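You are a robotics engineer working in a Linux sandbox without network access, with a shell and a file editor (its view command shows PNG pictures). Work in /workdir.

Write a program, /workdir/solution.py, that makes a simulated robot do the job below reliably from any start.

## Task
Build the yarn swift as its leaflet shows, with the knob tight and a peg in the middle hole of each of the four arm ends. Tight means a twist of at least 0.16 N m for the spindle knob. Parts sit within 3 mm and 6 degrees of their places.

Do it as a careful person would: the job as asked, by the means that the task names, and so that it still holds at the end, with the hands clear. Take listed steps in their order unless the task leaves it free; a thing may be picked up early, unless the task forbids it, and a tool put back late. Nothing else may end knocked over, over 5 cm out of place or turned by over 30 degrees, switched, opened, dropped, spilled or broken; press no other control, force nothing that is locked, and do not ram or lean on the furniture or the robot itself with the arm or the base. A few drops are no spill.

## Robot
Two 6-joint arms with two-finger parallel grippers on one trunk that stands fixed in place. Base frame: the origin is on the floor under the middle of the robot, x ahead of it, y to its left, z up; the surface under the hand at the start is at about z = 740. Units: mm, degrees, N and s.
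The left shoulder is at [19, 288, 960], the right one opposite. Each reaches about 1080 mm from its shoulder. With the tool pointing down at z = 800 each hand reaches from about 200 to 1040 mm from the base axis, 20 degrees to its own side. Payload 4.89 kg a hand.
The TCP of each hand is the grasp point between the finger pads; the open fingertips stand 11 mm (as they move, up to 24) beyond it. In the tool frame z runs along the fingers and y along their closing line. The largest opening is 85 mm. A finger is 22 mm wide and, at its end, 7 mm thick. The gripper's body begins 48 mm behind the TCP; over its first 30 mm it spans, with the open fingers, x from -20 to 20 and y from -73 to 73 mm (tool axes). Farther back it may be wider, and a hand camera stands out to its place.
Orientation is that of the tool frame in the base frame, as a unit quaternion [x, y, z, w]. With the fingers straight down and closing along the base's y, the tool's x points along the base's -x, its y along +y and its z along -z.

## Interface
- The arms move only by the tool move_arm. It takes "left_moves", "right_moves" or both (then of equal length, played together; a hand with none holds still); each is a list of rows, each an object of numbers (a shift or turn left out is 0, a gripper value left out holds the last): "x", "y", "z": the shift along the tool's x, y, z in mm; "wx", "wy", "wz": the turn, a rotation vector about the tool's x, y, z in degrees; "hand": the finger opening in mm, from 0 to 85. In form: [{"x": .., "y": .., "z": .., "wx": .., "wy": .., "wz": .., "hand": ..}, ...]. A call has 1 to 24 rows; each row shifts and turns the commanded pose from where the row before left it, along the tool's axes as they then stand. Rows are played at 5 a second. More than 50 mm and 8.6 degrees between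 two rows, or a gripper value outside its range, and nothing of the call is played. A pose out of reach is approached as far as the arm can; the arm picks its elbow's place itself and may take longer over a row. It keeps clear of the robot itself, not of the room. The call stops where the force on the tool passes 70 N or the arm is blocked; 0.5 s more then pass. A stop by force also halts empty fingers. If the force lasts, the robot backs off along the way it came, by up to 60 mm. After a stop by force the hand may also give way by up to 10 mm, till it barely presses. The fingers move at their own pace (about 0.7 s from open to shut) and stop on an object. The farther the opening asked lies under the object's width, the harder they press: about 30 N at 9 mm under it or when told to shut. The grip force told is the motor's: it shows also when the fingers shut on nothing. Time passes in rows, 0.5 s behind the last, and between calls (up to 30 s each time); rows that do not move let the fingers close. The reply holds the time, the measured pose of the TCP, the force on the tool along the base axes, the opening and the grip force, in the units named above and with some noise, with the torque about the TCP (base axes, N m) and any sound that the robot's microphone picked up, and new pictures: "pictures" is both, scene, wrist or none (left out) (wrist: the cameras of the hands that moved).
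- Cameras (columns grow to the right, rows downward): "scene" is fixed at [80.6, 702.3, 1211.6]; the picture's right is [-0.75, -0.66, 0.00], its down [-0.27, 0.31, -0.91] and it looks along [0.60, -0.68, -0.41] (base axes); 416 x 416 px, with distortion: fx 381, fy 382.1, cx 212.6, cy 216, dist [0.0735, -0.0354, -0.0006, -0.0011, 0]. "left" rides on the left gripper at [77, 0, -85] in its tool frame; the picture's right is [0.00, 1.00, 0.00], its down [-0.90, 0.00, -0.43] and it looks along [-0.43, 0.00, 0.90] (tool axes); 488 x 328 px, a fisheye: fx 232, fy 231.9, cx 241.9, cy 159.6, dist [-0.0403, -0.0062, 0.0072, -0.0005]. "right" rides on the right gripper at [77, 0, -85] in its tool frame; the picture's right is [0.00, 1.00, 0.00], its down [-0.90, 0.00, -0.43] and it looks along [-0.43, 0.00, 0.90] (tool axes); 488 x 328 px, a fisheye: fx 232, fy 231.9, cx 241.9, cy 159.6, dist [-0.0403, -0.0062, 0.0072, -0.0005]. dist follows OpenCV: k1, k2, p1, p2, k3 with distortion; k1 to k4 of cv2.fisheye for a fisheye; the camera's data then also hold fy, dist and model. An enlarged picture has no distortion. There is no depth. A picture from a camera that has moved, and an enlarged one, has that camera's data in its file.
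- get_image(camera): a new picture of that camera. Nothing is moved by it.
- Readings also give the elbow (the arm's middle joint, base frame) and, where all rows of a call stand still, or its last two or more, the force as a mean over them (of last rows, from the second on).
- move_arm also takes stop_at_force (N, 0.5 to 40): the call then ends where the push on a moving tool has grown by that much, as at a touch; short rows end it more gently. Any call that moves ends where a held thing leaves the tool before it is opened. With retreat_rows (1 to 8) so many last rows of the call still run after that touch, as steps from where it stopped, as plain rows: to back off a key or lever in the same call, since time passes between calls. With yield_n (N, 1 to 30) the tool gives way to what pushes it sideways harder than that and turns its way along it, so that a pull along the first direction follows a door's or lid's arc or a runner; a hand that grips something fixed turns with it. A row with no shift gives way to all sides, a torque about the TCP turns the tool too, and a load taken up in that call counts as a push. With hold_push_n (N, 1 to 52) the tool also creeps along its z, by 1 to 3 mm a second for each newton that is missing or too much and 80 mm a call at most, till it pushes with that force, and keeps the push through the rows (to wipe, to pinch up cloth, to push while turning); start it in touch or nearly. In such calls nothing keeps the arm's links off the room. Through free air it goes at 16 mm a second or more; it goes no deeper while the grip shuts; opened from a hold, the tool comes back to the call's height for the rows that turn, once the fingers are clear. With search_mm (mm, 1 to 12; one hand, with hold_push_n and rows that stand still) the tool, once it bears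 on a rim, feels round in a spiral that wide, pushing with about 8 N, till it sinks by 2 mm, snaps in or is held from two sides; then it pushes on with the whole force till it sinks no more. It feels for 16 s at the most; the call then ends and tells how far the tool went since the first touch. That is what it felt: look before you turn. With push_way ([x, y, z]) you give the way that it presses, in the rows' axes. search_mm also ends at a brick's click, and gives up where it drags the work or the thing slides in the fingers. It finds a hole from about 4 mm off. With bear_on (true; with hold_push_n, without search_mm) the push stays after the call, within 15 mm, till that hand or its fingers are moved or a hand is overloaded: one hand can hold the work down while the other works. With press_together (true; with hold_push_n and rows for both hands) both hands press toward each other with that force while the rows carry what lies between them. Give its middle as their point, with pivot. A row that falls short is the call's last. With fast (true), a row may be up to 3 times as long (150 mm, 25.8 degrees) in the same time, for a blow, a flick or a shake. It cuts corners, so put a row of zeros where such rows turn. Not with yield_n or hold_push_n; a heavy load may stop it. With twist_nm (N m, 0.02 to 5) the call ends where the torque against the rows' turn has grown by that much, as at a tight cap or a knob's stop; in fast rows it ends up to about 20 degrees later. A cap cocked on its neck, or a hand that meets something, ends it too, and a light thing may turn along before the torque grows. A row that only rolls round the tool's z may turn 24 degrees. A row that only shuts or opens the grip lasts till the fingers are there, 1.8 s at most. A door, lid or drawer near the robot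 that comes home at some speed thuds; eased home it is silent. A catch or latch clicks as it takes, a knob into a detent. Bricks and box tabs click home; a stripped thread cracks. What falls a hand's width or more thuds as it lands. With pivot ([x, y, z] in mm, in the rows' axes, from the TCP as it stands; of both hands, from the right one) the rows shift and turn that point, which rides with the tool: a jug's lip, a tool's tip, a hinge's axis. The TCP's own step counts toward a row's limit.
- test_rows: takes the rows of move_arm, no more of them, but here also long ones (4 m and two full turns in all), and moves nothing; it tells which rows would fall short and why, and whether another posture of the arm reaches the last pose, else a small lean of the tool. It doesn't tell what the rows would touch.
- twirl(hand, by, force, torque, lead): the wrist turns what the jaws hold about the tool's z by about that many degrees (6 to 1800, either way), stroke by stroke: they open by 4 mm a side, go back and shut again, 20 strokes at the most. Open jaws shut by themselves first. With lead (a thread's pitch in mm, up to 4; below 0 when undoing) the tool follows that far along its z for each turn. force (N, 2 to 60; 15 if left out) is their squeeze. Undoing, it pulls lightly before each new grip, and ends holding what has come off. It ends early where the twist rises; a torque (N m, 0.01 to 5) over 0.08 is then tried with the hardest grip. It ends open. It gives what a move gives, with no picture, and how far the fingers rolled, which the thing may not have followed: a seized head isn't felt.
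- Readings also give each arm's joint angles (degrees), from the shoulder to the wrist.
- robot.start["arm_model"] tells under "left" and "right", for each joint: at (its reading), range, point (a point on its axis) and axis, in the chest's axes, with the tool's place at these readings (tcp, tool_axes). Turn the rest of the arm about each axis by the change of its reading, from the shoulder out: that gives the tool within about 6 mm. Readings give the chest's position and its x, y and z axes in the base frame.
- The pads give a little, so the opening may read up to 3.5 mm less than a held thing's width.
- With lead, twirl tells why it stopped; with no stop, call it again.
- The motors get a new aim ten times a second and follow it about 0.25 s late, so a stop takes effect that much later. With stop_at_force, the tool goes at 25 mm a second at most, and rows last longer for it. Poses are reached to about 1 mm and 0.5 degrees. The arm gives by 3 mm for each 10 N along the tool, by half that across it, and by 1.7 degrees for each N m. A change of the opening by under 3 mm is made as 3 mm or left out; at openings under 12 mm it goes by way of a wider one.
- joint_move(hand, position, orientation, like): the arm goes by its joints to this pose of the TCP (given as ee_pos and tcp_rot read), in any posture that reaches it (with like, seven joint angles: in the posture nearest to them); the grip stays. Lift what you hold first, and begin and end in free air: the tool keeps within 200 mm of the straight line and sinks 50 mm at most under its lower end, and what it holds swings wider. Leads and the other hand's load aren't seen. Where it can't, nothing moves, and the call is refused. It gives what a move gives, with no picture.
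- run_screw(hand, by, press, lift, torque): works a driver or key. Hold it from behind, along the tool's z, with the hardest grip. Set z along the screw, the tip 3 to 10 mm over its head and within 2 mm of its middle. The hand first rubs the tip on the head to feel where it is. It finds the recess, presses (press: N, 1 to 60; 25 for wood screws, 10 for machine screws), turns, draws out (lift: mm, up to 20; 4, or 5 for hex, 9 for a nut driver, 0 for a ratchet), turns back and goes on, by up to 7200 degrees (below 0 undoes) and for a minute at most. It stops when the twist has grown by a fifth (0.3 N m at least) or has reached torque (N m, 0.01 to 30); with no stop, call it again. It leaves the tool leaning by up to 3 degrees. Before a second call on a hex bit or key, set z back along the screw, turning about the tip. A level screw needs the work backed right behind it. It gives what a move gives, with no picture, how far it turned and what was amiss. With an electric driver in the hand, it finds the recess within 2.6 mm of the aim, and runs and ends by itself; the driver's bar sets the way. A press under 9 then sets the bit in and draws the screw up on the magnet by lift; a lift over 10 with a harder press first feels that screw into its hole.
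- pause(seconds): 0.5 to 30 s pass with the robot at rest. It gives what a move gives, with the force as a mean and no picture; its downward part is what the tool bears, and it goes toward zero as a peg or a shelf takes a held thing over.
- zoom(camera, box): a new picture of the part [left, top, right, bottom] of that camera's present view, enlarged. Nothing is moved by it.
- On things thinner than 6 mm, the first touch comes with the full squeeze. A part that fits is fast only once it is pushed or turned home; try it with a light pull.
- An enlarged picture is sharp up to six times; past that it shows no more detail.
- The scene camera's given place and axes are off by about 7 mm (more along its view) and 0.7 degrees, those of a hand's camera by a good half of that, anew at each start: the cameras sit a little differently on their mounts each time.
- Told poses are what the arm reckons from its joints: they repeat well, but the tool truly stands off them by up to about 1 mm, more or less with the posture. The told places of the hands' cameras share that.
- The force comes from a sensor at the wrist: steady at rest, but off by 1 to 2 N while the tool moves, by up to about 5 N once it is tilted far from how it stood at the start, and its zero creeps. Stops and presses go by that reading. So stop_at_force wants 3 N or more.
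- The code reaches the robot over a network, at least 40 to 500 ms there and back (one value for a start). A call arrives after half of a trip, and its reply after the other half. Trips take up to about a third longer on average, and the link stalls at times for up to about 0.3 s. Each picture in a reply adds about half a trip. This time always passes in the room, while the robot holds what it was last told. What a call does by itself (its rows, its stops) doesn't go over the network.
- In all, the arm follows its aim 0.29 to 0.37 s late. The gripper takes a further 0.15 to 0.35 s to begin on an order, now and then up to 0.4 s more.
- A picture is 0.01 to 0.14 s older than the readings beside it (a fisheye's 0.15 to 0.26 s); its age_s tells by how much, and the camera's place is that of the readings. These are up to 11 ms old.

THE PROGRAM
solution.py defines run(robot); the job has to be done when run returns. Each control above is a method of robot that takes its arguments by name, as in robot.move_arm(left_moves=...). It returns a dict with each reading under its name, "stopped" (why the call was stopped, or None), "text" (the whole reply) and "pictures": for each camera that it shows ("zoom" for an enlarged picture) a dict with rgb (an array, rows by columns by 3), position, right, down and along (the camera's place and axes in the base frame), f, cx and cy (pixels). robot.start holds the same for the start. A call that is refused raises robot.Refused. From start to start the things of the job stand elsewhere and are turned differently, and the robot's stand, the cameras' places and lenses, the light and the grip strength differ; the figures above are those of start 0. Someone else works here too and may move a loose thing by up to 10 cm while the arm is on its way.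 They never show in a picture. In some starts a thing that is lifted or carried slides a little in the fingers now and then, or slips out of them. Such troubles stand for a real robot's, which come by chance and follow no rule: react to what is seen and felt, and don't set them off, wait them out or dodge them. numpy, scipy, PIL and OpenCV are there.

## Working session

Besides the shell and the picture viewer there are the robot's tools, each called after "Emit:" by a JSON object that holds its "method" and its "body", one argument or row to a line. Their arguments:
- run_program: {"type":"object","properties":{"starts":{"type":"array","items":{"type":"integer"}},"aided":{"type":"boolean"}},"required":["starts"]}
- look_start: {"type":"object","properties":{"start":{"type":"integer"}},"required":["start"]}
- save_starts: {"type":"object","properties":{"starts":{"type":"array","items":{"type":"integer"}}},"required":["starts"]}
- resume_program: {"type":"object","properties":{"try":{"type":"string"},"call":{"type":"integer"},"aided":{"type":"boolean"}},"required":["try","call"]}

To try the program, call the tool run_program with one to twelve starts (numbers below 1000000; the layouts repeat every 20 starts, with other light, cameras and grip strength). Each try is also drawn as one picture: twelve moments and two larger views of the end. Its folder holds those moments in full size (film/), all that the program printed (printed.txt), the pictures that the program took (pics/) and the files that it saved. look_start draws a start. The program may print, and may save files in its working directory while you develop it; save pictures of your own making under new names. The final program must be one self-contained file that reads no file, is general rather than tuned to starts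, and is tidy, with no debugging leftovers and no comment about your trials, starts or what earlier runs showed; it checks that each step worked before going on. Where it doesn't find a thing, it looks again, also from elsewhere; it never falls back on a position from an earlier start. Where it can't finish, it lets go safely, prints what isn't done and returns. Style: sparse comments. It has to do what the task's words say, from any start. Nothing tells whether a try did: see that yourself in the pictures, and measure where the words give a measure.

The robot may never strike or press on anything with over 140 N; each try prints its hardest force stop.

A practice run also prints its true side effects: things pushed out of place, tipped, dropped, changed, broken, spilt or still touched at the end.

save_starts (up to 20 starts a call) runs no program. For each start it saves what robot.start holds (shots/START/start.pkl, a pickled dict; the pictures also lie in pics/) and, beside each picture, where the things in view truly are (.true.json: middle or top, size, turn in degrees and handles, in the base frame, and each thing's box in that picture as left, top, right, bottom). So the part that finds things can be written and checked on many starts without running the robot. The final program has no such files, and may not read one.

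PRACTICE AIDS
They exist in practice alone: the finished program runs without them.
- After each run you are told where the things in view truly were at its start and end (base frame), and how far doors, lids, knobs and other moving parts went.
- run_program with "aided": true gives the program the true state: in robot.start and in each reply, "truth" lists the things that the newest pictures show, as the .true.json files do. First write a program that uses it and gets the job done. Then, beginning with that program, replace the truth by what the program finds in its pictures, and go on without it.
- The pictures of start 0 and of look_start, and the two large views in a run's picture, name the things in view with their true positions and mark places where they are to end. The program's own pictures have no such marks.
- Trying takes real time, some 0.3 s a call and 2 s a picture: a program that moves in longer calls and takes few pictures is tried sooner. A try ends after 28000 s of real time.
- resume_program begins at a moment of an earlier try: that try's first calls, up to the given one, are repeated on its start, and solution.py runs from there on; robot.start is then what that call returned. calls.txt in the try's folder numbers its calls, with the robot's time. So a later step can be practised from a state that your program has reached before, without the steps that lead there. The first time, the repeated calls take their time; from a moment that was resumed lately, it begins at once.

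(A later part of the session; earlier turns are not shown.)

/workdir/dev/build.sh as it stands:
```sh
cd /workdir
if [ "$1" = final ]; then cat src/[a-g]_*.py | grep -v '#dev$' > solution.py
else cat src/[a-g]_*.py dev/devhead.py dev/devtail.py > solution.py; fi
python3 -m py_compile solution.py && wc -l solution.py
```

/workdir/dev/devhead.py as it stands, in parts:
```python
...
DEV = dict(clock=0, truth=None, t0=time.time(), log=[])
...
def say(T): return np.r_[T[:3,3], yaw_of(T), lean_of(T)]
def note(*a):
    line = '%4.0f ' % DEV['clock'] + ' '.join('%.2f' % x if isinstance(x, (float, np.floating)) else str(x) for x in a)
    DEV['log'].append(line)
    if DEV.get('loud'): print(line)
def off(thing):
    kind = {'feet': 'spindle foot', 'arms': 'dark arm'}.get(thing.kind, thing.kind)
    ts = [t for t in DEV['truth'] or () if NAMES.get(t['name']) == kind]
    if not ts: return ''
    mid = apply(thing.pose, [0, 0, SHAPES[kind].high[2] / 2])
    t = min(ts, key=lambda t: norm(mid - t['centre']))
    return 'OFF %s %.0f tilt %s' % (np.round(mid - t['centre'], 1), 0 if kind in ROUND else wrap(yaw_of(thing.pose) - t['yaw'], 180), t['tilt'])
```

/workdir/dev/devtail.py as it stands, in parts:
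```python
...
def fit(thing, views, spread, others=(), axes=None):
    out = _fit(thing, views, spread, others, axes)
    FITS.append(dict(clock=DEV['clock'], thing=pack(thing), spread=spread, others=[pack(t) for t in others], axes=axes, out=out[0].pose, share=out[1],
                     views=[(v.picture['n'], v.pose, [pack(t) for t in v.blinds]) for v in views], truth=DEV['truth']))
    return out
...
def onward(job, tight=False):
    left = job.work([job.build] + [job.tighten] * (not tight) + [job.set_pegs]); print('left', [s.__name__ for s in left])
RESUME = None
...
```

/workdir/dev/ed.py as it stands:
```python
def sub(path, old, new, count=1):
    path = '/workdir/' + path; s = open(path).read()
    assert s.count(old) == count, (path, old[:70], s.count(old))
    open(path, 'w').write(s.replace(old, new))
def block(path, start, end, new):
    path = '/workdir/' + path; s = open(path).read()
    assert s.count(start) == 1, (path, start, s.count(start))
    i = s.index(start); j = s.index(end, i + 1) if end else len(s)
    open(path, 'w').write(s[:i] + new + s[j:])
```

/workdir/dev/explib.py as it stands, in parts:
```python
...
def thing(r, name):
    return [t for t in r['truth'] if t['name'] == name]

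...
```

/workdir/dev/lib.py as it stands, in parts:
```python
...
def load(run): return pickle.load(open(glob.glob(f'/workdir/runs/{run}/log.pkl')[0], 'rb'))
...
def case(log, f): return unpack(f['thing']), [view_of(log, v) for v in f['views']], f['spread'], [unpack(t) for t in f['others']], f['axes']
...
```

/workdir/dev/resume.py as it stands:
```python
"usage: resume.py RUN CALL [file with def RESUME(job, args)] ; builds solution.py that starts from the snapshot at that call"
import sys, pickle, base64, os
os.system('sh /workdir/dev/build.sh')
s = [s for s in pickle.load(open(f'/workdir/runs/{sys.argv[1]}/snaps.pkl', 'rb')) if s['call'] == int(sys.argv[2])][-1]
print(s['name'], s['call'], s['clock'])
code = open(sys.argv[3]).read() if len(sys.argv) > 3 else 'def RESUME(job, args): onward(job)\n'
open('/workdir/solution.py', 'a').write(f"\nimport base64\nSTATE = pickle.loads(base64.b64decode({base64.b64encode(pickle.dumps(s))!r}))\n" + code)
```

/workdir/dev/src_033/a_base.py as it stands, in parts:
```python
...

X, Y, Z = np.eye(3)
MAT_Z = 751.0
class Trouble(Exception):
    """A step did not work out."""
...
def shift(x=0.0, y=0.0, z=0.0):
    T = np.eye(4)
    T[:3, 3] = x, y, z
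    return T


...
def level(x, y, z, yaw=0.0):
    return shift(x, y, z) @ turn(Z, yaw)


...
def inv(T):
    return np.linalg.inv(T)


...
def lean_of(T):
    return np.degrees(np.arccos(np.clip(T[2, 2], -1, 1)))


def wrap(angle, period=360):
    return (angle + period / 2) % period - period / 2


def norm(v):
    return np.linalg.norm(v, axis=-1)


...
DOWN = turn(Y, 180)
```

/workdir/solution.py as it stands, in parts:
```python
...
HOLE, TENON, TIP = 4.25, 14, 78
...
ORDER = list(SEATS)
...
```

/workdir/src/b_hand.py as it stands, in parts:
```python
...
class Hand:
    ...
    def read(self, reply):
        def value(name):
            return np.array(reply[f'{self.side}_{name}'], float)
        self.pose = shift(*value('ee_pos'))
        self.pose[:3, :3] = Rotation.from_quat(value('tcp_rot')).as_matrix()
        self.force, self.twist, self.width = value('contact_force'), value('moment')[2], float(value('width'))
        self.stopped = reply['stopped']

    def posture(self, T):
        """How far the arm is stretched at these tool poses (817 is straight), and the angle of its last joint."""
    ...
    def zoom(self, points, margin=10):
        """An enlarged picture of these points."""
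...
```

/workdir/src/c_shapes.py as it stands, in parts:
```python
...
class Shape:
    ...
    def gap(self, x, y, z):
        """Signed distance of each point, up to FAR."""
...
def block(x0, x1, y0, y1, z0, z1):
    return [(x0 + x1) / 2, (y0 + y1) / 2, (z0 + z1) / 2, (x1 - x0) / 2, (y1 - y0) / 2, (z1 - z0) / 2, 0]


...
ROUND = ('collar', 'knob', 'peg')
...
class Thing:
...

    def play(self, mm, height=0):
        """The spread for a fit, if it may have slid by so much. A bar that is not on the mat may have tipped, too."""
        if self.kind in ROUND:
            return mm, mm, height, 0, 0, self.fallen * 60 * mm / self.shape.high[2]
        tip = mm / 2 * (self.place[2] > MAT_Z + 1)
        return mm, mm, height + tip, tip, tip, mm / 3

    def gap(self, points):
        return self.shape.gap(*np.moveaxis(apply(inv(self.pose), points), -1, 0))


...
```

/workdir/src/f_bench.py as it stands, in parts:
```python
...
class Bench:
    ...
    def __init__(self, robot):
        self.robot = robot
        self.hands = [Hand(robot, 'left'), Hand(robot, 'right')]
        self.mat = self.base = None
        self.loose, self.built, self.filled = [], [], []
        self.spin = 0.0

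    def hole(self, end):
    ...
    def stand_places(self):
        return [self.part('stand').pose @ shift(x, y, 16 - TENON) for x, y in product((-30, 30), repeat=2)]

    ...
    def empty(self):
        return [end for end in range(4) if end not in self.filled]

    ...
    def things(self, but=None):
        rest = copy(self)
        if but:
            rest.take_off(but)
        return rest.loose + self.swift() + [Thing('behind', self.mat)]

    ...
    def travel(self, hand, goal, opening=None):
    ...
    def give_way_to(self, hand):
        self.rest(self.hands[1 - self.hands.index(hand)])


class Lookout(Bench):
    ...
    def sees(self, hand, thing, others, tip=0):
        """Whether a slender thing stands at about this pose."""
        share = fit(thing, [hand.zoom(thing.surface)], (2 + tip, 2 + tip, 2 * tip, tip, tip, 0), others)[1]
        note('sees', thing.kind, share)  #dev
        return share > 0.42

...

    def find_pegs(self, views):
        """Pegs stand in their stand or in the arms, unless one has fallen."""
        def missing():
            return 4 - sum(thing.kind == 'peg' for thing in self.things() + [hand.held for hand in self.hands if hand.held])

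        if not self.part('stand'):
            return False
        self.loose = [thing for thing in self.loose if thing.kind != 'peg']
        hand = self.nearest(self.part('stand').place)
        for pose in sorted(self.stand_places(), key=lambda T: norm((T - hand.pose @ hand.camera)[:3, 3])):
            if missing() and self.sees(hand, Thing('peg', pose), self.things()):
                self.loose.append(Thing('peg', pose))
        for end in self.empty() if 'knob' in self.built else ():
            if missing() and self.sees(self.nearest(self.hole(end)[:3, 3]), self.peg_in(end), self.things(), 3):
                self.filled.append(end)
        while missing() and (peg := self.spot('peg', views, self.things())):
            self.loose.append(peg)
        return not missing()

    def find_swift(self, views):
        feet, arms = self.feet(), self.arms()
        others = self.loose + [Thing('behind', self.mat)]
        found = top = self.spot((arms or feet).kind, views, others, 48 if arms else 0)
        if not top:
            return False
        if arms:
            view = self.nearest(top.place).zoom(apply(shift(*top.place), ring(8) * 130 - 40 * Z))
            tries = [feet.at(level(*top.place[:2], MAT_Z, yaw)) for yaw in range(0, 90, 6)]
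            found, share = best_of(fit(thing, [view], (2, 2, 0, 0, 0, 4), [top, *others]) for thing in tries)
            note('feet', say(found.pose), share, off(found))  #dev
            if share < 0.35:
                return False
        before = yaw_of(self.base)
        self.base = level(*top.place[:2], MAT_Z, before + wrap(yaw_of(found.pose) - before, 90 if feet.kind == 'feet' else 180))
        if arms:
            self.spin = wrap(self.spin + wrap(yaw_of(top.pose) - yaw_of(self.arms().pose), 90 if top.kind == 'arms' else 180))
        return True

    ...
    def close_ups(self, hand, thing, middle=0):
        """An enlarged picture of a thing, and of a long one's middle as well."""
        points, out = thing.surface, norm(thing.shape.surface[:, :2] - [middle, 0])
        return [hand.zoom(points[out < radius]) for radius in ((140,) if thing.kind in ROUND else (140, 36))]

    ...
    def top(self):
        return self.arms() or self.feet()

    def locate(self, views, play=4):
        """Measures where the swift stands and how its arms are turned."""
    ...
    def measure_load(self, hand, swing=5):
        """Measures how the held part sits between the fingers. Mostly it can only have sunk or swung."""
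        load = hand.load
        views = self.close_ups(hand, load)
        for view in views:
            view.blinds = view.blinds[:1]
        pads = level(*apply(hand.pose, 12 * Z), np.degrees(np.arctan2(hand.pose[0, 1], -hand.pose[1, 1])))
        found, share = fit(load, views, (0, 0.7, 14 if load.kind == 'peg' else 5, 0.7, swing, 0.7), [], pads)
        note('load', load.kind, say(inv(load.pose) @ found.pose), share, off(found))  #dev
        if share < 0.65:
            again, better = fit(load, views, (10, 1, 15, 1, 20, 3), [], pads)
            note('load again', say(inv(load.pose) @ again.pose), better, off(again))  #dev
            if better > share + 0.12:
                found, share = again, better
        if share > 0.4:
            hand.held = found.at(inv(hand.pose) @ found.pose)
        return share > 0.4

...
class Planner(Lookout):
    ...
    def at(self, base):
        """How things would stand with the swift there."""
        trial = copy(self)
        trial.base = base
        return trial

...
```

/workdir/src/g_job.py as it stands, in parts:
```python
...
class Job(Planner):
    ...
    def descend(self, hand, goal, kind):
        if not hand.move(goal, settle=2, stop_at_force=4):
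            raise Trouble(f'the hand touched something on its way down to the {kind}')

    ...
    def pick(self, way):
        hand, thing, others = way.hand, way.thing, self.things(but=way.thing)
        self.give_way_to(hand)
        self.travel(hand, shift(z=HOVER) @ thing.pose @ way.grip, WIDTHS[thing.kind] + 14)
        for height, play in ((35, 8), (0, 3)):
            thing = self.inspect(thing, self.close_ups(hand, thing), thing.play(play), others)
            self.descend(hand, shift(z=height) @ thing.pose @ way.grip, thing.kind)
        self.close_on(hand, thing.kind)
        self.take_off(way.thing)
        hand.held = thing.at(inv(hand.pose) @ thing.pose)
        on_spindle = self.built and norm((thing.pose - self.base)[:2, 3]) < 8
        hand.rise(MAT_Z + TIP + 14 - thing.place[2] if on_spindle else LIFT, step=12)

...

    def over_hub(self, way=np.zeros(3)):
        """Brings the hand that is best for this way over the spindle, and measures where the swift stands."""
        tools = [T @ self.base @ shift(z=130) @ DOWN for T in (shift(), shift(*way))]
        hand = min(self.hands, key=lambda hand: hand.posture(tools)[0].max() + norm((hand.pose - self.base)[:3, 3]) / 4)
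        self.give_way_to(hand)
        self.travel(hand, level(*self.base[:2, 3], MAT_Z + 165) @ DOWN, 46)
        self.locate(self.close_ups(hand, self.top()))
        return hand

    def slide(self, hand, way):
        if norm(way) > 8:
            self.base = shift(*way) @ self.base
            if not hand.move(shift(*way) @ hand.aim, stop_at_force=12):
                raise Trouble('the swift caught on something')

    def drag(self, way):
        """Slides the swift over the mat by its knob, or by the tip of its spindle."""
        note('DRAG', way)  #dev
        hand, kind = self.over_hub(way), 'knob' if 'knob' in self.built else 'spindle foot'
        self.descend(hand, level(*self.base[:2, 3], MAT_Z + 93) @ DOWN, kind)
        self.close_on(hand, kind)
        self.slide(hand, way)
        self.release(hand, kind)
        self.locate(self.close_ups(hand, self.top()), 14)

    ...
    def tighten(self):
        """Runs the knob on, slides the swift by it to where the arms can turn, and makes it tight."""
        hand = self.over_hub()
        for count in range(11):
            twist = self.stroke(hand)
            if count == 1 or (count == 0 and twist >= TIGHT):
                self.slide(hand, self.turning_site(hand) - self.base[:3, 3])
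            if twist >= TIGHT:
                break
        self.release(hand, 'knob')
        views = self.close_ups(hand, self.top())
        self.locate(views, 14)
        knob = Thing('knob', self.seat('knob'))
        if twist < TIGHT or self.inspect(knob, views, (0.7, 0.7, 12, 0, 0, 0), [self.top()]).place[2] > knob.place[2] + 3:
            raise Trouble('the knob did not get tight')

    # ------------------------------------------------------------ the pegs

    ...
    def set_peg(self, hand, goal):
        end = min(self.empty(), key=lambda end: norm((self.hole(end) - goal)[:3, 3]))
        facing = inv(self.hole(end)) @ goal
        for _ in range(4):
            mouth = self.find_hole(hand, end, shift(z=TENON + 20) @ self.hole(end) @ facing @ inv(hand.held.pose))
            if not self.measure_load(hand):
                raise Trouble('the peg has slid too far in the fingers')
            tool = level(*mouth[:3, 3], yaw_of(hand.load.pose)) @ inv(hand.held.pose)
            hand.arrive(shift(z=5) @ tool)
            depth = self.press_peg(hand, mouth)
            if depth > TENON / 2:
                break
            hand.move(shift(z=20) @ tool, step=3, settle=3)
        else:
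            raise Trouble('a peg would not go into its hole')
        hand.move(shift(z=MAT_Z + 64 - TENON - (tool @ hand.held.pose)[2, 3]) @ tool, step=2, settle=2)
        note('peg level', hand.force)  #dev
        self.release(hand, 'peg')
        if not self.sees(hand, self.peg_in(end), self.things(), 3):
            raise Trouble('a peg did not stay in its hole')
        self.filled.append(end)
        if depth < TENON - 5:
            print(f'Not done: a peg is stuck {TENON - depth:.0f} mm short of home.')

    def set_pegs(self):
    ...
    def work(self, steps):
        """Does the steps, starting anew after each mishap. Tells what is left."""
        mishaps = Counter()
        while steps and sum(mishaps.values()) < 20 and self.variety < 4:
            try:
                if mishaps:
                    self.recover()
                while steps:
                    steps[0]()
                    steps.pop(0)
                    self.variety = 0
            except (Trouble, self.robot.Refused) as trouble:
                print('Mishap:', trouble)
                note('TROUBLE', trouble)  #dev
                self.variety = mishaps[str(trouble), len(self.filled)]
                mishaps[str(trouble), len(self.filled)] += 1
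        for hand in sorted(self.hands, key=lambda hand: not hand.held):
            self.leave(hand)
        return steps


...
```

```bash
cd /workdir && cat > /tmp/e.py <<'E'
exec(open('/workdir/dev/ed.py').read())
F, G = 'src/f_bench.py', 'src/g_job.py'
sub(G, '''        hand.held = thing.at(inv(hand.pose) @ thing.pose)
''', '''        held = inv(hand.pose) @ thing.pose
        hand.held = thing.at(shift(y=-(held @ way.grip)[1, 3]) @ held)  # the fingers centre it
''')
sub(F, "(0, 0.7, 14 if load.kind == 'peg' else 5, 0.7, swing, 0.7)", "(0, 1, 14 if load.kind == 'peg' else 5, 0.7, swing, 0.7)")
sub(F, '''        for pose in sorted(self.stand_places(), key=lambda T: norm((T - hand.pose @ hand.camera)[:3, 3])):
            if missing() and self.sees(hand, Thing('peg', pose), self.things()):
                self.loose.append(Thing('peg', pose))
''', '''        places = sorted(self.stand_places(), key=lambda T: norm((T - hand.pose @ hand.camera)[:3, 3]))
        vacant = []
        for peg in (Thing('peg', pose) for pose in places):
            (self.loose if missing() and self.sees(hand, peg, self.things()) else vacant).append(peg)
''')
sub(F, '''        while missing() and (peg := self.spot''', '''        for peg in vacant if missing() else ():
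            leaning, share = fit(peg, [hand.zoom(peg.surface, 20)], (2, 2, 1, 10, 10, 0), self.things())
            note('leaning', say(leaning.pose), share, off(leaning))  #dev
            self.loose += [leaning] * int(share > 0.6)
        while missing() > 0 and (peg := self.spot''')
sub(F, '''        return not missing()
''', '''        return missing() <= 0
''')
sub('src/c_shapes.py', '''        """The spread for a fit, if it may have slid by so much. A bar that is not on the mat may have tipped, too."""
        if self.kind in ROUND:
            return mm, mm, height, 0, 0, self.fallen * 60 * mm / self.shape.high[2]
        tip = mm / 2 * (self.place[2] > MAT_Z + 1)
        return mm, mm, height + tip, tip, tip, mm / 3
''', '''        """The spread for a fit, if it may have slid by so much. What is propped up or leans may have tipped, too."""
        if self.fallen:
            return mm, mm, height, 0, 0, 60 * mm / self.shape.high[2]
        if self.upright:
            tip = mm / 2 * (lean_of(self.pose) > 3)
            return mm, mm, height, tip, tip, 0
        tip = mm / 2 * (self.place[2] > MAT_Z + 1)
        return mm, mm, height + tip, tip, tip, mm / 3
''')
E
python3 /tmp/e.py && cat > /tmp/a.py <<'E'
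exec(open('/workdir/dev/lib.py').read())
log = load('032_start14')
for f in log['fits']:
    if f['thing'][0] == 'peg' and f['clock'] > 690 and tuple(f['spread']) == (2, 2, 0, 0, 0, 0) and f['share'] < .42:
        t, vs, sp, o, ax = case(log, f); DEV['truth'] = f['truth']
        r, s = fit(t, vs, (2, 2, 1, 10, 10, 0), o); print(int(f['clock']), '%.2f %.2f' % (f['share'], s), say(r.pose), off(r))
print('vacant places')
for run in ('032_start18', '032_start17', '032_start11', '032_start16', '033_start36'):
    log = load(run); out = []
    for f in log['fits']:
        if f['thing'][0] == 'peg' and tuple(f['spread']) == (2, 2, 0, 0, 0, 0) and f['share'] < .42:
            t, vs, sp, o, ax = case(log, f)
            out.append(fit(t, vs, (2, 2, 1, 10, 10, 0), o)[1])
    print(run, np.array(out))
E
timeout 550 python3 /tmp/a.py; grep -n -E "^ *[0-9]+ -- " runs/033_start31/notes.txt | sed -n 12,20p
```

```text
692 0.00 0.05 [ 790.24 -168.79  752.99    1.12    8.48] OFF [-14.1 -16.   -0.1] 0 tilt 0
692 0.11 0.11 [ 791.38 -228.9   753.02    0.56    9.57] OFF [  1.7 -19.2  -0.3] 0 tilt 0
692 0.09 0.18 [ 850.45 -166.38  752.95    0.88    2.47] OFF [ 51.7 -20.3   0.4] 0 tilt 0
692 0.10 0.12 [ 851.33 -228.04  753.02    1.09    6.75] OFF [ 57.3 -28.5   0.1] 0 tilt 0
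702 0.00 0.07 [ 790.57 -168.89  753.01    0.99    6.24] OFF [ -4.4 -25.4   0.2] 0 tilt 0
702 0.04 0.11 [ 849.02 -168.73  752.97    0.91    2.56] OFF [ 45.5 -23.6   0.4] 0 tilt 0
702 0.20 0.24 [ 792.5  -229.6   753.24    1.33   12.05] OFF [ -1.  -35.7  -0.5] 0 tilt 0
702 0.02 0.09 [ 851.58 -228.11  753.13    1.56   14.19] OFF [ 66.6 -28.6  -1.1] 0 tilt 0
710 0.05 0.12 [ 790.87 -228.14  753.      1.79   14.6 ] OFF [-15.8 -11.5  -1.4] 0 tilt 0
710 0.18 0.24 [ 789.72 -167.51  753.01    0.89    1.87] OFF [ -9.6 -21.7   0.5] 0 tilt 0
710 0.05 0.04 [ 851.18 -228.21  753.      0.59   11.65] OFF [ 50.1 -34.4  -0.7] 0 tilt 0
710 0.04 0.05 [ 850.09 -168.2   752.96    0.53   10.39] OFF [ 39.8 -27.8  -0.5] 0 tilt 0
719 0.00 0.09 [ 790.45 -168.92  753.      0.87    4.02] OFF [ -9.6 -20.    0.4] 0 tilt 0
719 0.02 0.07 [ 850.04 -168.16  753.      0.81    7.18] OFF [ 42.  -24.8   0. ] 0 tilt 0
719 0.28 0.27 [ 792.88 -227.98  752.96    1.03    6.14] OFF [ -7.8 -17.4   0.1] 0 tilt 0
719 0.02 0.07 [ 851.25 -227.4   752.92    1.      5.78] OFF [ 51.  -17.1   0.1] 0 tilt 0
728 0.05 0.07 [ 790.23 -168.86  753.      1.07    6.81] OFF [-14.2 -17.9   0.1] 0 tilt 0
728 0.04 0.20 [ 791.62 -229.69  753.09    0.56    9.63] OFF [  2.1 -20.1  -0.2] 0 tilt 0
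728 0.09 0.18 [ 850.06 -166.82  752.94    0.79    5.3 ] OFF [ 51.8 -17.3   0.2] 0 tilt 0
728 0.02 0.00 [ 851.25 -228.2   753.03    0.99    8.13] OFF [ 54.7 -31.2  -0. ] 0 tilt 0
739 0.00 0.11 [ 790.92 -168.59  753.04    0.96    5.29] OFF [ -4.9 -24.7   0.3] 0 tilt 0
739 0.09 0.16 [ 849.34 -168.87  752.99    0.94    3.02] OFF [ 45.9 -22.    0.4] 0 tilt 0
739 0.20 0.27 [ 792.32 -228.7   753.03    0.92    2.7 ] OFF [ -4.8 -26.3   0.5] 0 tilt 0
739 0.02 0.06 [ 851.43 -228.01  753.03    0.97    3.98] OFF [ 56.1 -25.9   0.4] 0 tilt 0
747 0.09 0.28 [ 791.17 -227.62  753.1     0.37   12.95] OFF [ -1.9 -10.7  -0.9] 0 tilt 0
747 0.18 0.24 [ 789.66 -167.53  753.01    0.89    1.78] OFF [ -9.7 -21.8   0.5] 0 tilt 0
747 0.05 0.03 [ 851.13 -228.37  753.      0.65   10.35] OFF [ 50.3 -33.3  -0.4] 0 tilt 0
747 0.04 0.05 [ 850.11 -168.15  752.96    0.56   10.34] OFF [ 39.7 -27.3  -0.5] 0 tilt 0
757 0.00 0.11 [ 790.41 -168.88  753.      0.86    3.85] OFF [ -9.5 -20.2   0.4] 0 tilt 0
757 0.02 0.07 [ 849.69 -168.33  752.99    0.8     6.8 ] OFF [ 42.1 -25.2   0.1] 0 tilt 0
757 0.20 0.30 [ 792.99 -227.67  752.93    1.01    5.78] OFF [ -7.6 -17.5   0.1] 0 tilt 0
757 0.02 0.07 [ 851.13 -227.4   752.91    0.99    5.51] OFF [ 51.  -17.3   0.1] 0 tilt 0
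765 0.00 0.14 [ 791.08 -169.85  753.11    0.8     5.05] OFF [-12.6 -29.2   0.4] 0 tilt 0
765 0.13 0.11 [ 791.37 -228.85  753.      0.74    6.12] OFF [ -2.9 -19.    0.2] 0 tilt 0
765 0.09 0.13 [ 850.33 -166.59  752.97    0.81    4.86] OFF [ 52.  -17.5   0.3] 0 tilt 0
765 0.09 0.07 [ 851.12 -228.42  753.04    1.16    9.61] OFF [ 56.6 -32.4  -0.3] 0 tilt 0
776 0.00 0.07 [ 790.57 -168.8   753.01    0.93    6.47] OFF [ -4.  -24.3   0.1] 0 tilt 0
776 0.09 0.11 [ 849.27 -169.32  753.01    0.95    3.32] OFF [ 45.6 -22.4   0.4] 0 tilt 0
776 0.20 0.24 [ 793.02 -229.8   753.31    1.25   11.78] OFF [ -1.2 -35.9  -0.4] 0 tilt 0
776 0.02 0.09 [ 851.58 -228.12  753.12    1.54   14.16] OFF [ 66.6 -28.4  -1.1] 0 tilt 0
784 0.07 0.33 [ 791.17 -227.76  753.07    0.39   12.73] OFF [ -2.  -11.   -0.8] 0 tilt 0
784 0.18 0.23 [ 789.68 -167.45  753.01    0.89    1.96] OFF [ -9.5 -21.6   0.5] 0 tilt 0
784 0.09 0.04 [ 851.17 -228.34  753.01    0.64   10.91] OFF [ 50.5 -33.9  -0.5] 0 tilt 0
784 0.06 0.07 [ 850.03 -167.83  752.96    0.52   10.41] OFF [ 39.8 -27.6  -0.5] 0 tilt 0
794 0.00 0.16 [ 790.29 -168.89  752.99    0.87    4.48] OFF [ -9.9 -19.5   0.3] 0 tilt 0
794 0.02 0.09 [ 850.17 -168.1   753.      0.77    7.27] OFF [ 42.2 -25.3   0. ] 0 tilt 0
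794 0.30 0.32 [ 793.22 -227.65  752.94    1.03    6.02] OFF [ -7.6 -17.3   0.1] 0 tilt 0
794 0.02 0.09 [ 851.17 -227.43  752.91    1.01    5.73] OFF [ 50.6 -17.3   0.1] 0 tilt 0
803 0.05 0.07 [ 790.23 -168.87  752.98    1.07    6.65] OFF [-14.1 -18.1   0.1] 0 tilt 0
803 0.07 0.11 [ 791.4  -229.64  753.06    0.71    8.77] OFF [  1.7 -21.9  -0.1] 0 tilt 0
803 0.07 0.13 [ 850.1  -166.44  752.92    0.84    3.64] OFF [ 51.9 -19.1   0.3] 0 tilt 0
803 0.03 0.08 [ 851.39 -228.07  753.03    0.88    7.92] OFF [ 53.2 -31.   -0. ] 0 tilt 0
814 0.02 0.07 [ 790.62 -168.85  753.02    0.99    6.21] OFF [ -4.4 -25.5   0.2] 0 tilt 0
814 0.04 0.07 [ 849.31 -168.97  753.      0.89    1.8 ] OFF [ 46.6 -24.6   0.5] 0 tilt 0
814 0.20 0.27 [ 792.16 -228.6   753.01    0.91    2.55] OFF [ -5.1 -26.1   0.5] 0 tilt 0
814 0.04 0.09 [ 851.57 -228.1   753.11    1.56   13.87] OFF [ 66.1 -28.8  -1.1] 0 tilt 0
822 0.07 0.26 [ 790.95 -227.37  753.06    0.45   12.01] OFF [ -2.6 -11.3  -0.7] 0 tilt 0
822 0.20 0.25 [ 789.74 -167.6   753.01    0.89    2.03] OFF [ -9.4 -21.7   0.5] 0 tilt 0
822 0.05 0.10 [ 851.15 -228.18  752.98    0.51   11.6 ] OFF [ 49.1 -34.   -0.7] 0 tilt 0
822 0.06 0.05 [ 850.13 -168.22  752.96    0.58   10.11] OFF [ 39.9 -27.3  -0.4] 0 tilt 0
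832 0.00 0.13 [ 790.84 -168.5   752.97    0.86    3.35] OFF [ -8.8 -20.4   0.4] 0 tilt 0
832 0.00 0.09 [ 849.89 -168.24  752.99    0.81    7.06] OFF [ 42.  -24.8   0.1] 0 tilt 0
832 0.24 0.34 [ 793.34 -227.55  752.94    1.03    6.1 ] OFF [ -7.5 -17.2   0.1] 0 tilt 0
832 0.02 0.07 [ 851.04 -227.36  752.89    1.03    6.05] OFF [ 50.1 -17.    0.1] 0 tilt 0
841 0.02 0.07 [ 790.24 -168.86  752.98    1.07    6.71] OFF [-14.2 -18.1   0.1] 0 tilt 0
841 0.13 0.16 [ 791.32 -229.69  753.09    0.7     8.64] OFF [  1.4 -21.7  -0.1] 0 tilt 0
841 0.07 0.11 [ 850.68 -167.3   753.03    0.87    5.83] OFF [ 50.2 -16.5   0.2] 0 tilt 0
841 0.00 0.03 [ 851.22 -228.25  753.04    1.09    8.45] OFF [ 56.  -31.2  -0.1] 0 tilt 0
851 0.00 0.07 [ 790.59 -168.72  753.01    0.98    6.12] OFF [ -4.5 -25.2   0.2] 0 tilt 0
851 0.04 0.07 [ 849.31 -169.08  753.      0.93    2.56] OFF [ 46.5 -22.2   0.4] 0 tilt 0
851 0.20 0.27 [ 792.55 -229.63  753.25    1.34   12.14] OFF [ -0.8 -35.8  -0.5] 0 tilt 0
851 0.00 0.09 [ 851.26 -228.09  753.02    0.94    3.15] OFF [ 55.1 -25.7   0.4] 0 tilt 0
859 0.05 0.26 [ 791.18 -227.81  753.07    0.43   12.31] OFF [ -2.3 -11.4  -0.8] 0 tilt 0
859 0.16 0.27 [ 789.61 -167.37  753.01    0.89    1.99] OFF [ -9.5 -21.6   0.5] 0 tilt 0
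859 0.09 0.07 [ 851.04 -228.38  752.99   -0.01   15.53] OFF [ 45.6 -36.8  -1.6] 0 tilt 0
859 0.02 0.05 [ 850.02 -167.95  752.96    0.53   10.3 ] OFF [ 39.9 -27.7  -0.5] 0 tilt 0
870 0.00 0.22 [ 790.71 -168.62  753.      0.87    3.32] OFF [ -9.  -20.5   0.4] 0 tilt 0
870 0.00 0.07 [ 850.07 -168.14  753.      0.78    7.  ] OFF [ 42.4 -25.4   0.1] 0 tilt 0
870 0.24 0.30 [ 793.23 -227.62  752.95    1.02    5.91] OFF [ -7.6 -17.4   0.1] 0 tilt 0
870 0.00 0.04 [ 851.25 -227.79  752.96    1.      5.77] OFF [ 51.  -17.4   0.2] 0 tilt 0
vacant places
032_start18 [0.11 0.09 0.11 0.13 0.04 0.16 0.13 0.17 0.13 0.11 0.11 0.19 0.12 0.16 0.15 0.06 0.16 0.16 0.1  0.18 0.07 0.04 0.19 0.17 0.13 0.16 0.11 0.11 0.12 0.14 0.11 0.06 0.13 0.07 0.11 0.11 0.13 0.07 0.13
 0.12 0.21 0.11 0.09 0.09 0.16 0.16 0.07 0.14 0.09 0.09 0.09 0.15 0.16 0.05 0.11 0.15 0.17 0.09 0.09 0.11 0.16 0.09 0.1  0.16 0.11 0.13 0.19 0.17 0.16 0.14 0.13 0.07 0.12 0.11 0.15 0.13 0.18 0.14
 0.07 0.16 0.11 0.11 0.12 0.16 0.18 0.07 0.11 0.12 0.16 0.11 0.13 0.17 0.13 0.16 0.17 0.14 0.11 0.07 0.23 0.13]
032_start17 [0.13 0.07 0.07 0.13]
032_start11 [0.11 0.11]
032_start16 [0.18 0.11]
033_start36 [0.16 0.13]
77: 304 -- pick dark arm call 163
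83: 322 -- stack  call 172
89: 336 -- lower  call 182
94: 344 -- recover  call 187
108: 366 -- recover  call 209
119: 375 -- recover  call 222
130: 387 -- recover  call 235
```

```bash
cd /workdir && cat > /tmp/e.py <<'E'
exec(open('/workdir/dev/ed.py').read())
F = 'src/f_bench.py'
old = open('/workdir/dev/src_033/f_bench.py').read()
i = old.index('    def find_pegs(self, views):'); j = old.index('    def find_swift(self, views):')
block(F, '    def find_pegs(self, views):', '    def find_swift(self, views):', old[i:j])
old = open('/workdir/dev/src_033/c_shapes.py').read()
i = old.index('    def play(self, mm, height=0):'); j = old.index('    def gap(self, points):')
block('src/c_shapes.py', '    def play(self, mm, height=0):', '    def gap(self, points):', old[i:j])
E
python3 /tmp/e.py && python3 dev/resume.py 033_start31 187
```

```text
1610 solution.py
recover 187 344.2
```

Emit:
{"method": "resume_program", "body": {
  "try": "033_start31",
  "call": 187,
  "aided": true
}}

```text
start 31: the program ran to its end; ended at 893 s after 320 calls; force stops 0; side effects: none; picture: runs/034_start31/film.png
truly, at the start (base frame, mm): spindle foot middle [802.0, 38.0, 790.0], turned 70.0 degrees; cross foot middle [760.0, 346.0, 760.0], turned -104.0 degrees; bearing collar middle [660.0, 318.0, 766.0], turned -74.0 degrees; pale swift arm middle [575.0, 250.0, 759.0], turned -90.0 degrees; dark swift arm middle [636.0, -135.0, 759.0], turned -90.0 degrees; swift peg middle [730.0, -215.0, 810.0], turned -90.0 degrees; swift peg middle [730.0, -275.0, 810.0], turned -90.0 degrees; swift peg middle [790.0, -215.0, 810.0], turned -90.0 degrees; swift peg middle [790.0, -275.0, 810.0], turned -90.0 degrees; spindle knob middle [718.0, -162.0, 764.0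], turned 136.0 degrees; swift board middle [710.0, 60.0, 753.0], turned -90.0 degrees
truly, at the end (base frame, mm): spindle foot middle [695.0, 21.0, 790.0], turned 113.0 degrees; cross foot middle [695.0, 22.0, 760.0], turned -157.0 degrees; bearing collar middle [695.0, 21.0, 784.0], turned -113.0 degrees; pale swift arm middle [695.0, 21.0, 807.0], turned 113.0 degrees; dark swift arm middle [695.0, 21.0, 807.0], turned -157.0 degrees; swift peg middle [751.0, -111.0, 859.0], turned 157.0 degrees; swift peg middle [828.0, 78.0, 858.0], turned 158.0 degrees; swift peg middle [563.0, -36.0, 859.0], turned -67.0 degrees; swift peg middle [636.0, 156.0, 859.0], turned 68.0 degrees; spindle knob middle [695.0, 21.0, 830.0], turned 136.0 degrees
left []
clock 893 real 1254
```

```bash
cd /workdir && grep -E "DRAG|gripped spindle|see (arms|feet)|TROUBLE|peg touch|peg push" runs/034_start31/notes.txt | head -24 | cut -c1-130; grep -E "^ *[0-9]+ -- " runs/032_start15/notes.txt | tail -7; python3 dev/resume.py 032_start15 $(grep -E "^ *[0-9]+ -- recover" runs/032_start15/notes.txt | awk '$1>375{print $NF; exit}')
```

```text
 347 DRAG [32.42  9.64  0.  ]
 352 see arms [-0.43 -0.36 -0.05  0.26  0.33] 0.75 OFF [ 0.4 -0.2 -0. ] -1 tilt 0
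 352 see feet [-0.07  0.04 -0.07  0.01  0.  ] 0.77 OFF [ 0.3 -0.1 -0.1] 0 tilt 0
 359 gripped spindle foot left 5.60 [-0.5  1.4  0.1]
 365 see arms [-5.29 -0.08 -0.23 -4.39  0.23] 0.81 OFF [ 1.1  0.1 -0.2] -1 tilt 0
 365 see feet [-0.4   0.16 -0.01 -4.59  0.  ] 0.77 OFF [ 0.   0.5 -0. ] -0 tilt 0
 394 see arms [-1.44 -0.88 -0.23 -0.19  0.22] 0.86 OFF [ 0.  -0.9 -0.2] -1 tilt 0
 394 see feet [-0.02  0.14 -0.08 -0.33  0.  ] 0.73 OFF [-0.9 -0.8 -0.1] -1 tilt 0
 414 see arms [ 0.67  0.63  0.02 -0.08  0.51] 0.78 OFF [-1.4 -0.9  0. ] -1 tilt 0
 414 see feet [-0.01  0.05  0.11  0.03  0.  ] 0.69 OFF [-1.4 -0.9  0.1] -1 tilt 0
 666 see arms [-1.1  -1.02 -0.42 -2.67  0.88] 0.85 OFF [-1.5 -1.4 -0.4] -0 tilt 0
 666 see feet [-0.07 -0.01 -0.13 -3.12  0.  ] 0.70 OFF [-1.7 -1.3 -0.1] 0 tilt 0
 699 peg touch [  0.18  -0.01 -15.85] 15.74 [-0.2  0.   1.5] True
 705 peg push 18 15.15 [ -2.1   -0.64 -29.14] [-1.  -0.5  5.4] True
 745 peg touch [  0.43  -0.11 -13.66] 13.32 [0.  0.  1.5] True
 751 peg push 18 13.23 [ -0.97   0.19 -27.42] [-0.1  1.6  5.3] True
 793 peg touch [ -0.32  -0.18 -13.76] 14.69 [0.2 0.1 2.3] True
 799 peg push 18 16.85 [ -0.96   0.65 -28.55] [-0.3  0.1  1.8] True
 814 see arms [ 0.32  0.19  0.1  -0.78  1.35] 0.88 OFF [-0.7 -0.5  0.1] 0 tilt 2
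 814 see feet [ 0.07 -0.07  0.03  0.12  0.  ] 0.97 OFF [-0.6 -0.5  0. ] -1 tilt 0
 835 see arms [ 1.11 -0.55  0.16  0.4   1.47] 0.90 OFF [-1.6 -0.3  0.2] -0 tilt 1
 835 see feet [-0.41  0.06 -0.14 -0.04  0.  ] 0.94 OFF [-1.9  0.  -0.1] -1 tilt 0
 870 peg touch [ -0.13   0.23 -18.96] 14.68 [ 0.2 -0.1  1.4] True
 875 peg push 18 10.93 [ -0.85   0.   -28.13] [0.6 0.1 2.7] True
 365 -- pick knob call 276
 377 -- stack  call 283
 380 -- recover  call 286
 398 -- recover  call 308
 404 -- recover  call 320
 412 -- recover  call 333
 420 -- recover  call 345
1610 solution.py
recover 286 380.5
```

```bash
cd /workdir && cat > /tmp/e.py <<'E'
exec(open('/workdir/dev/ed.py').read())
G = 'src/g_job.py'
block(G, '    def over_hub(', '    def slide', '''    def over_hub(self, way=(0, 0, 0)):
        """Brings a hand over the spindle, its fingers closing along this way, and measures where the swift stands."""
        tool = level(*self.base[:2, 3], MAT_Z + 165, wrap(np.degrees(np.arctan2(-way[0], way[1])), 180)) @ DOWN
        ends = shift(z=-35) @ [tool, shift(*way) @ tool]
        hand = min(self.hands, key=lambda hand: hand.posture(ends)[0].max() + norm((hand.pose - self.base)[:3, 3]) / 4)
        self.give_way_to(hand)
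        self.travel(hand, tool, 46)
        self.locate(self.close_ups(hand, self.top()))
        return hand

''')
sub(G, "self.descend(hand, level(*self.base[:2, 3], MAT_Z + 93) @ DOWN, kind)", "self.descend(hand, shift(*(self.base - hand.aim)[:3, 3] + 93 * Z) @ hand.aim, kind)")
E
python3 /tmp/e.py; echo 'def RESUME(job, args):
    job.recover(); print(job.work([job.build]))' > /tmp/r.py; python3 dev/resume.py 032_start15 286 /tmp/r.py
```

```text
1611 solution.py
recover 286 380.5
```

Emit:
{"method": "resume_program", "body": {
  "try": "032_start15",
  "call": 286,
  "aided": true
}}

```text
start 15: the program ran to its end; ended at 517 s after 82 calls; force stops 0; side effects: none; picture: runs/035_start15/film.png
truly, at the start (base frame, mm): spindle foot middle [755.0, 170.0, 790.0], turned -43.0 degrees; cross foot middle [731.0, 424.0, 760.0], turned -88.0 degrees; bearing collar middle [652.0, 366.0, 766.0], turned 103.0 degrees; pale swift arm middle [564.0, 353.0, 759.0], turned -88.0 degrees; dark swift arm middle [638.0, -29.0, 759.0], turned -88.0 degrees; swift peg middle [735.0, -106.0, 810.0], turned -88.0 degrees; swift peg middle [737.0, -166.0, 810.0], turned -88.0 degrees; swift peg middle [795.0, -104.0, 810.0], turned -88.0 degrees; swift peg middle [797.0, -164.0, 810.0], turned -88.0 degrees; spindle knob middle [717.0, -32.0, 764.0], turned -88.0 degrees; swift board middle [705.0, 168.0, 753.0], turned -88.0 degrees; swift leaflet middle [1022.0, 305.0, 873.0], turned -92.0 degrees; yellow baby jumper middle [1022.0, -109.0, 769.0], its own corners (two of the hem, then the upper outer ends) [[981.0, -38.0, 746.0], [1088.0, -220.0, 749.0], [1073.0, -80.0, 748.0], [1065.0, -81.0, 745.0]], the middle of its top edge [1059.0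, -52.0, 759.0], 21% lying open
truly, at the end (base frame, mm): spindle foot middle [718.0, 217.0, 790.0], turned -49.0 degrees; cross foot middle [718.0, 217.0, 760.0], turned -139.0 degrees; bearing collar middle [717.0, 217.0, 784.0], turned 80.0 degrees; pale swift arm middle [717.0, 217.0, 807.0], turned -49.0 degrees; dark swift arm middle [718.0, 217.0, 807.0], turned 41.0 degrees; swift peg middle [735.0, -106.0, 810.0], turned -88.0 degrees; swift peg middle [737.0, -166.0, 810.0], turned -88.0 degrees; swift peg middle [795.0, -104.0, 810.0], turned -88.0 degrees; swift peg middle [797.0, -164.0, 810.0], turned -88.0 degrees; spindle knob middle [718.0, 217.0, 836.0], turned -178.0 degrees
[]
clock 517 real 485
```

```bash
cd /workdir && grep -vE "lands|sees|arrive" runs/035_start15/notes.txt | cut -c1-135 | head -60
```

```text
 382 -- recover  call 3
 390 spot stand right [ 766.   -133.56  751.      2.17    0.  ] 0.90 
 390 spot arms left [708.59 198.1  798.    41.5    0.62] 0.94 OFF [-0.4  0.2 -1. ] -0 tilt 0
 390 feet [708.07 198.89 751.    41.08   0.  ] 0.74 OFF [-0.9  0.9  0. ] -90 tilt 0
 390 on spindle knob [ 0.04  0.61  2.11 -0.    0.22] 0.23 OFF [-46.9 123.5  68.1] 0 tilt 180
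 390 awry knob [ 755.48   76.8   777.   -178.16  180.  ] 0.90 OFF [-0.5  1.8  0. ] 0 tilt 180
 390 spot knob right [ 755.48   76.8   777.   -178.16  180.  ] 0.90 OFF [-0.5  1.8  0. ] 0 tilt 180
 390 DRAG [10.54 21.75  0.  ]
 413 see arms [ 0.42  0.34 -0.41  0.18  0.71] 0.88 OFF [-0.2  0.6 -0.4] -0 tilt 0
 413 see feet [-0.16 -0.07 -0.42 -0.16  0.  ] 0.73 OFF [-0.5  0.7 -0.4] -0 tilt 0
 419 gripped spindle foot left 5.50 [-1.5 -1.2  0.7]
 425 see arms [-3.69 -0.83 -0.4  -0.52  0.54] 0.88 OFF [-0.1  1.4 -0.4] 0 tilt 0
 425 see feet [-0.17 -0.16 -0.47  0.37  0.  ] 0.77 OFF [-0.4  1.4 -0.5] 0 tilt 0
 425 -- pick knob call 30
 437 see knob [-1.29  1.12  0.   -0.03  0.  ] 0.93 OFF [-0.1  0.1  0. ] 0 tilt 180
 440 see knob [-0.1   0.29 -0.    0.01  0.  ] 0.93 OFF [ 0.1 -0.1  0. ] 0 tilt 180
 444 gripped knob left 31.80 [-3.4 -1.6  4.8]
 450 load knob [-0.29  0.68  0.12  0.01  1.87] 0.90 OFF [-0.7  1.2  0.3] 0 tilt 90
 454 put knob [-0.55  0.6  -0.23  0.24  0.12] [-0.8 -0.3  1.4]
 457 see knob [-0.    2.81 -0.46  0.    0.74] 0.81 OFF [-0.7  0.4  0. ] 0 tilt 90
 457 -- pick knob call 44
 464 see knob [ 0.    0.28 -0.35 -0.    0.42] 0.92 OFF [-1.   0.3  0. ] 0 tilt 90
 467 see knob [-0.   -0.01  0.03  0.    0.46] 0.92 OFF [-1.   0.2 -0. ] 0 tilt 90
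 471 gripped knob left 31.40 [-0.5 -0.1 -0.4]
 477 load knob [ 0.3   0.51 -0.09 -0.02  1.  ] 0.96 OFF [ 0.6 -0.9 -1.3] 0 tilt 0
 481 put knob [-0.46 -0.13 -0.79 -0.22  0.27] [-2.9 -1.9  5.2]
 484    TEXT left hand out of reach, approached as far as the arm can: row 3 (row 3: the arm would meet the other arm; short by 17.0 mm
 484 see knob [-0.01  0.08 -0.    0.    0.  ] 0.83 OFF [ 0.2 -0.7 -0. ] 0 tilt 0
 484 -- pick knob call 59
 488 see knob [-1.4   0.76 -0.    0.    0.  ] 1.00 OFF [-0.7  0.6 -0. ] 0 tilt 0
 491 see knob [0.12 0.19 0.   0.   0.  ] 0.88 OFF [-0.5  0.7 -0. ] 0 tilt 0
 495 gripped knob left 31.40 [-0.7  0.1 -0.1]
 496 -- stack  call 66
 501 see arms [ 0.22 -0.27 -0.23 -0.04  0.33] 0.90 OFF [-0.   1.4 -0.2] 0 tilt 0
 501 see feet [-0.06 -0.27 -0.62 -0.03  0.  ] 0.75 OFF [-0.3  1.2 -0.6] 0 tilt 0
 501 load knob [-0.28  0.54 -0.01 -0.    0.89] 0.73 OFF [-0.4  0.5 -0.4] 0 tilt 1
 505 -- lower  call 75
 508 lower knob -0.31 [-0.3  0.3 -0.2] True
 508 dragged [0.13 0.65]
 511 on spindle knob [-0.19  0.57  4.87 -0.    0.51] 0.96 OFF [-0.8  1.3 -1.1] 0 tilt 0
```

```bash
cd /workdir && cat > /tmp/e.py <<'E'
exec(open('/workdir/dev/ed.py').read())
F, G = 'src/f_bench.py', 'src/g_job.py'
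sub('src/a_base.py', 'X, Y, Z = np.eye(3)', 'Y, Z = np.eye(3)[1:]')
sub(F, '''        self.loose, self.built, self.filled = [], [], []
        self.spin = 0.0
''', '''        self.loose, self.built, self.filled, self.stuck = [], [], [], []
        self.spin, self.tight = 0.0, False
''')
sub(G, '''            raise Trouble('the knob did not get tight')
''', '''            raise Trouble('the knob did not get tight')
        self.tight = True
''')
sub(G, '''        if depth < TENON - 5:
            print(f'Not done: a peg is stuck {TENON - depth:.0f} mm short of home.')
''', '''        if depth < TENON - 5:
            self.stuck.append(TENON - depth)
''')
sub(G, '"""Does the steps, starting anew after each mishap. Tells what is left."""', '"""Does the steps, with a new look after each mishap, and leaves the hands empty and clear."""')
block(G, '''        return steps
''', None, '''
    def undone(self):
        faults = [f'the {kind} is not fitted' for kind in ORDER if kind not in self.built]
        faults += ['the knob is not tight'] * (not self.tight)
        faults += [f'{len(self.empty())} of the arm ends have no peg'] * bool(self.empty())
        return faults + [f'a peg is stuck {short:.0f} mm short of home' for short in self.stuck]


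def run(robot):
    job = Job(robot)
    job.work([job.get_ready, job.build, job.tighten, job.set_pegs])
    print('Not done: ' + '; '.join(job.undone()) if job.undone() else 'The swift is built.')
''')
sub('dev/devtail.py', '''    left = job.work([job.build] + [job.tighten] * (not tight) + [job.set_pegs]); print('left', [s.__name__ for s in left])''', '''    job.tight = tight; job.work([job.build] + [job.tighten] * (not tight) + [job.set_pegs]); print('left', job.undone())''')
E
python3 /tmp/e.py; sh dev/build.sh final; awk 'length > 128 {print FILENAME": "FNR": "length": "$0}' solution.py | cut -c1-190; awk 'length > 120' solution.py | wc -l
```

```text
1520 solution.py
solution.py: 361: 131:     'behind': Shape([block(214, 600, -600, 600, -20, 67), block(270, 600, -600, 600, 0, 150), block(325, 600, -600, 600, 0, 260)]),
solution.py: 490: 140:     return change, (np.abs(found - motion @ change) < np.maximum(4.5, 0.45 / pitch)) & (b > np.maximum(0.018, 2.5 * np.median(response, 1)))
solution.py: 560: 132:             inward = np.pad(np.float32(-sum((slope @ outward) * (facing @ outward > 0) for slope, facing in layers) / weights), pad)
solution.py: 561: 138:             marks.append(sum(inward[i:i + rows, j:j + columns] for i, j, _ in np.rint(apply(R, rim) / cell).astype(int) + pad) / len(rim))
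solution.py: 615: 134:     poses = [level(0, 0, z, yaw) @ DOWN @ shift(-beside) @ turn(Y, lean) @ shift(z=-depth) for z, yaw, beside, lean, depth, _ in ways]
solution.py: 654: 132:     for_hand = [clearance(apply(turn(Z, yaw), fingers), poses, built) for yaw in (range(0, 180, 30) if kind in ROUND else (0, 180))]
solution.py: 802: 131:             ranked.append((score + share * (1 if kind in ('collar', 'knob') else 0.3), guess, thing, self.hands[views.index(eye)]))
solution.py: 811: 129:             thing, share = (None, 0) if kind == 'peg' else fit(thing, [view], thing.play(4, 0 if hand.calibrated else 9), others)
solution.py: 816: 139:             if share > merit and ('foot' not in kind or self.sees(hand, Thing('spindle', thing.pose), others) == (kind == 'spindle foot')):
solution.py: 918: 130:         found = self.inspect(self.feet(), views, spread, [t for t in self.things() if 'foot' not in t.kind], 0.3 if arms else 0.5)
solution.py: 1374: 130:         hand, end, angle = min(product(self.hands, range(4), (angle, angle - 360 * np.sign(angle))), key=lambda way: strain(*way))
solution.py: 1456: 140:             good = (stretch < REACH + 5) & (np.abs(roll) < ROLL) & (clearance(gripper(WIDTHS[kind] + 14).surface, tools, self.things()) > 2)
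34
```

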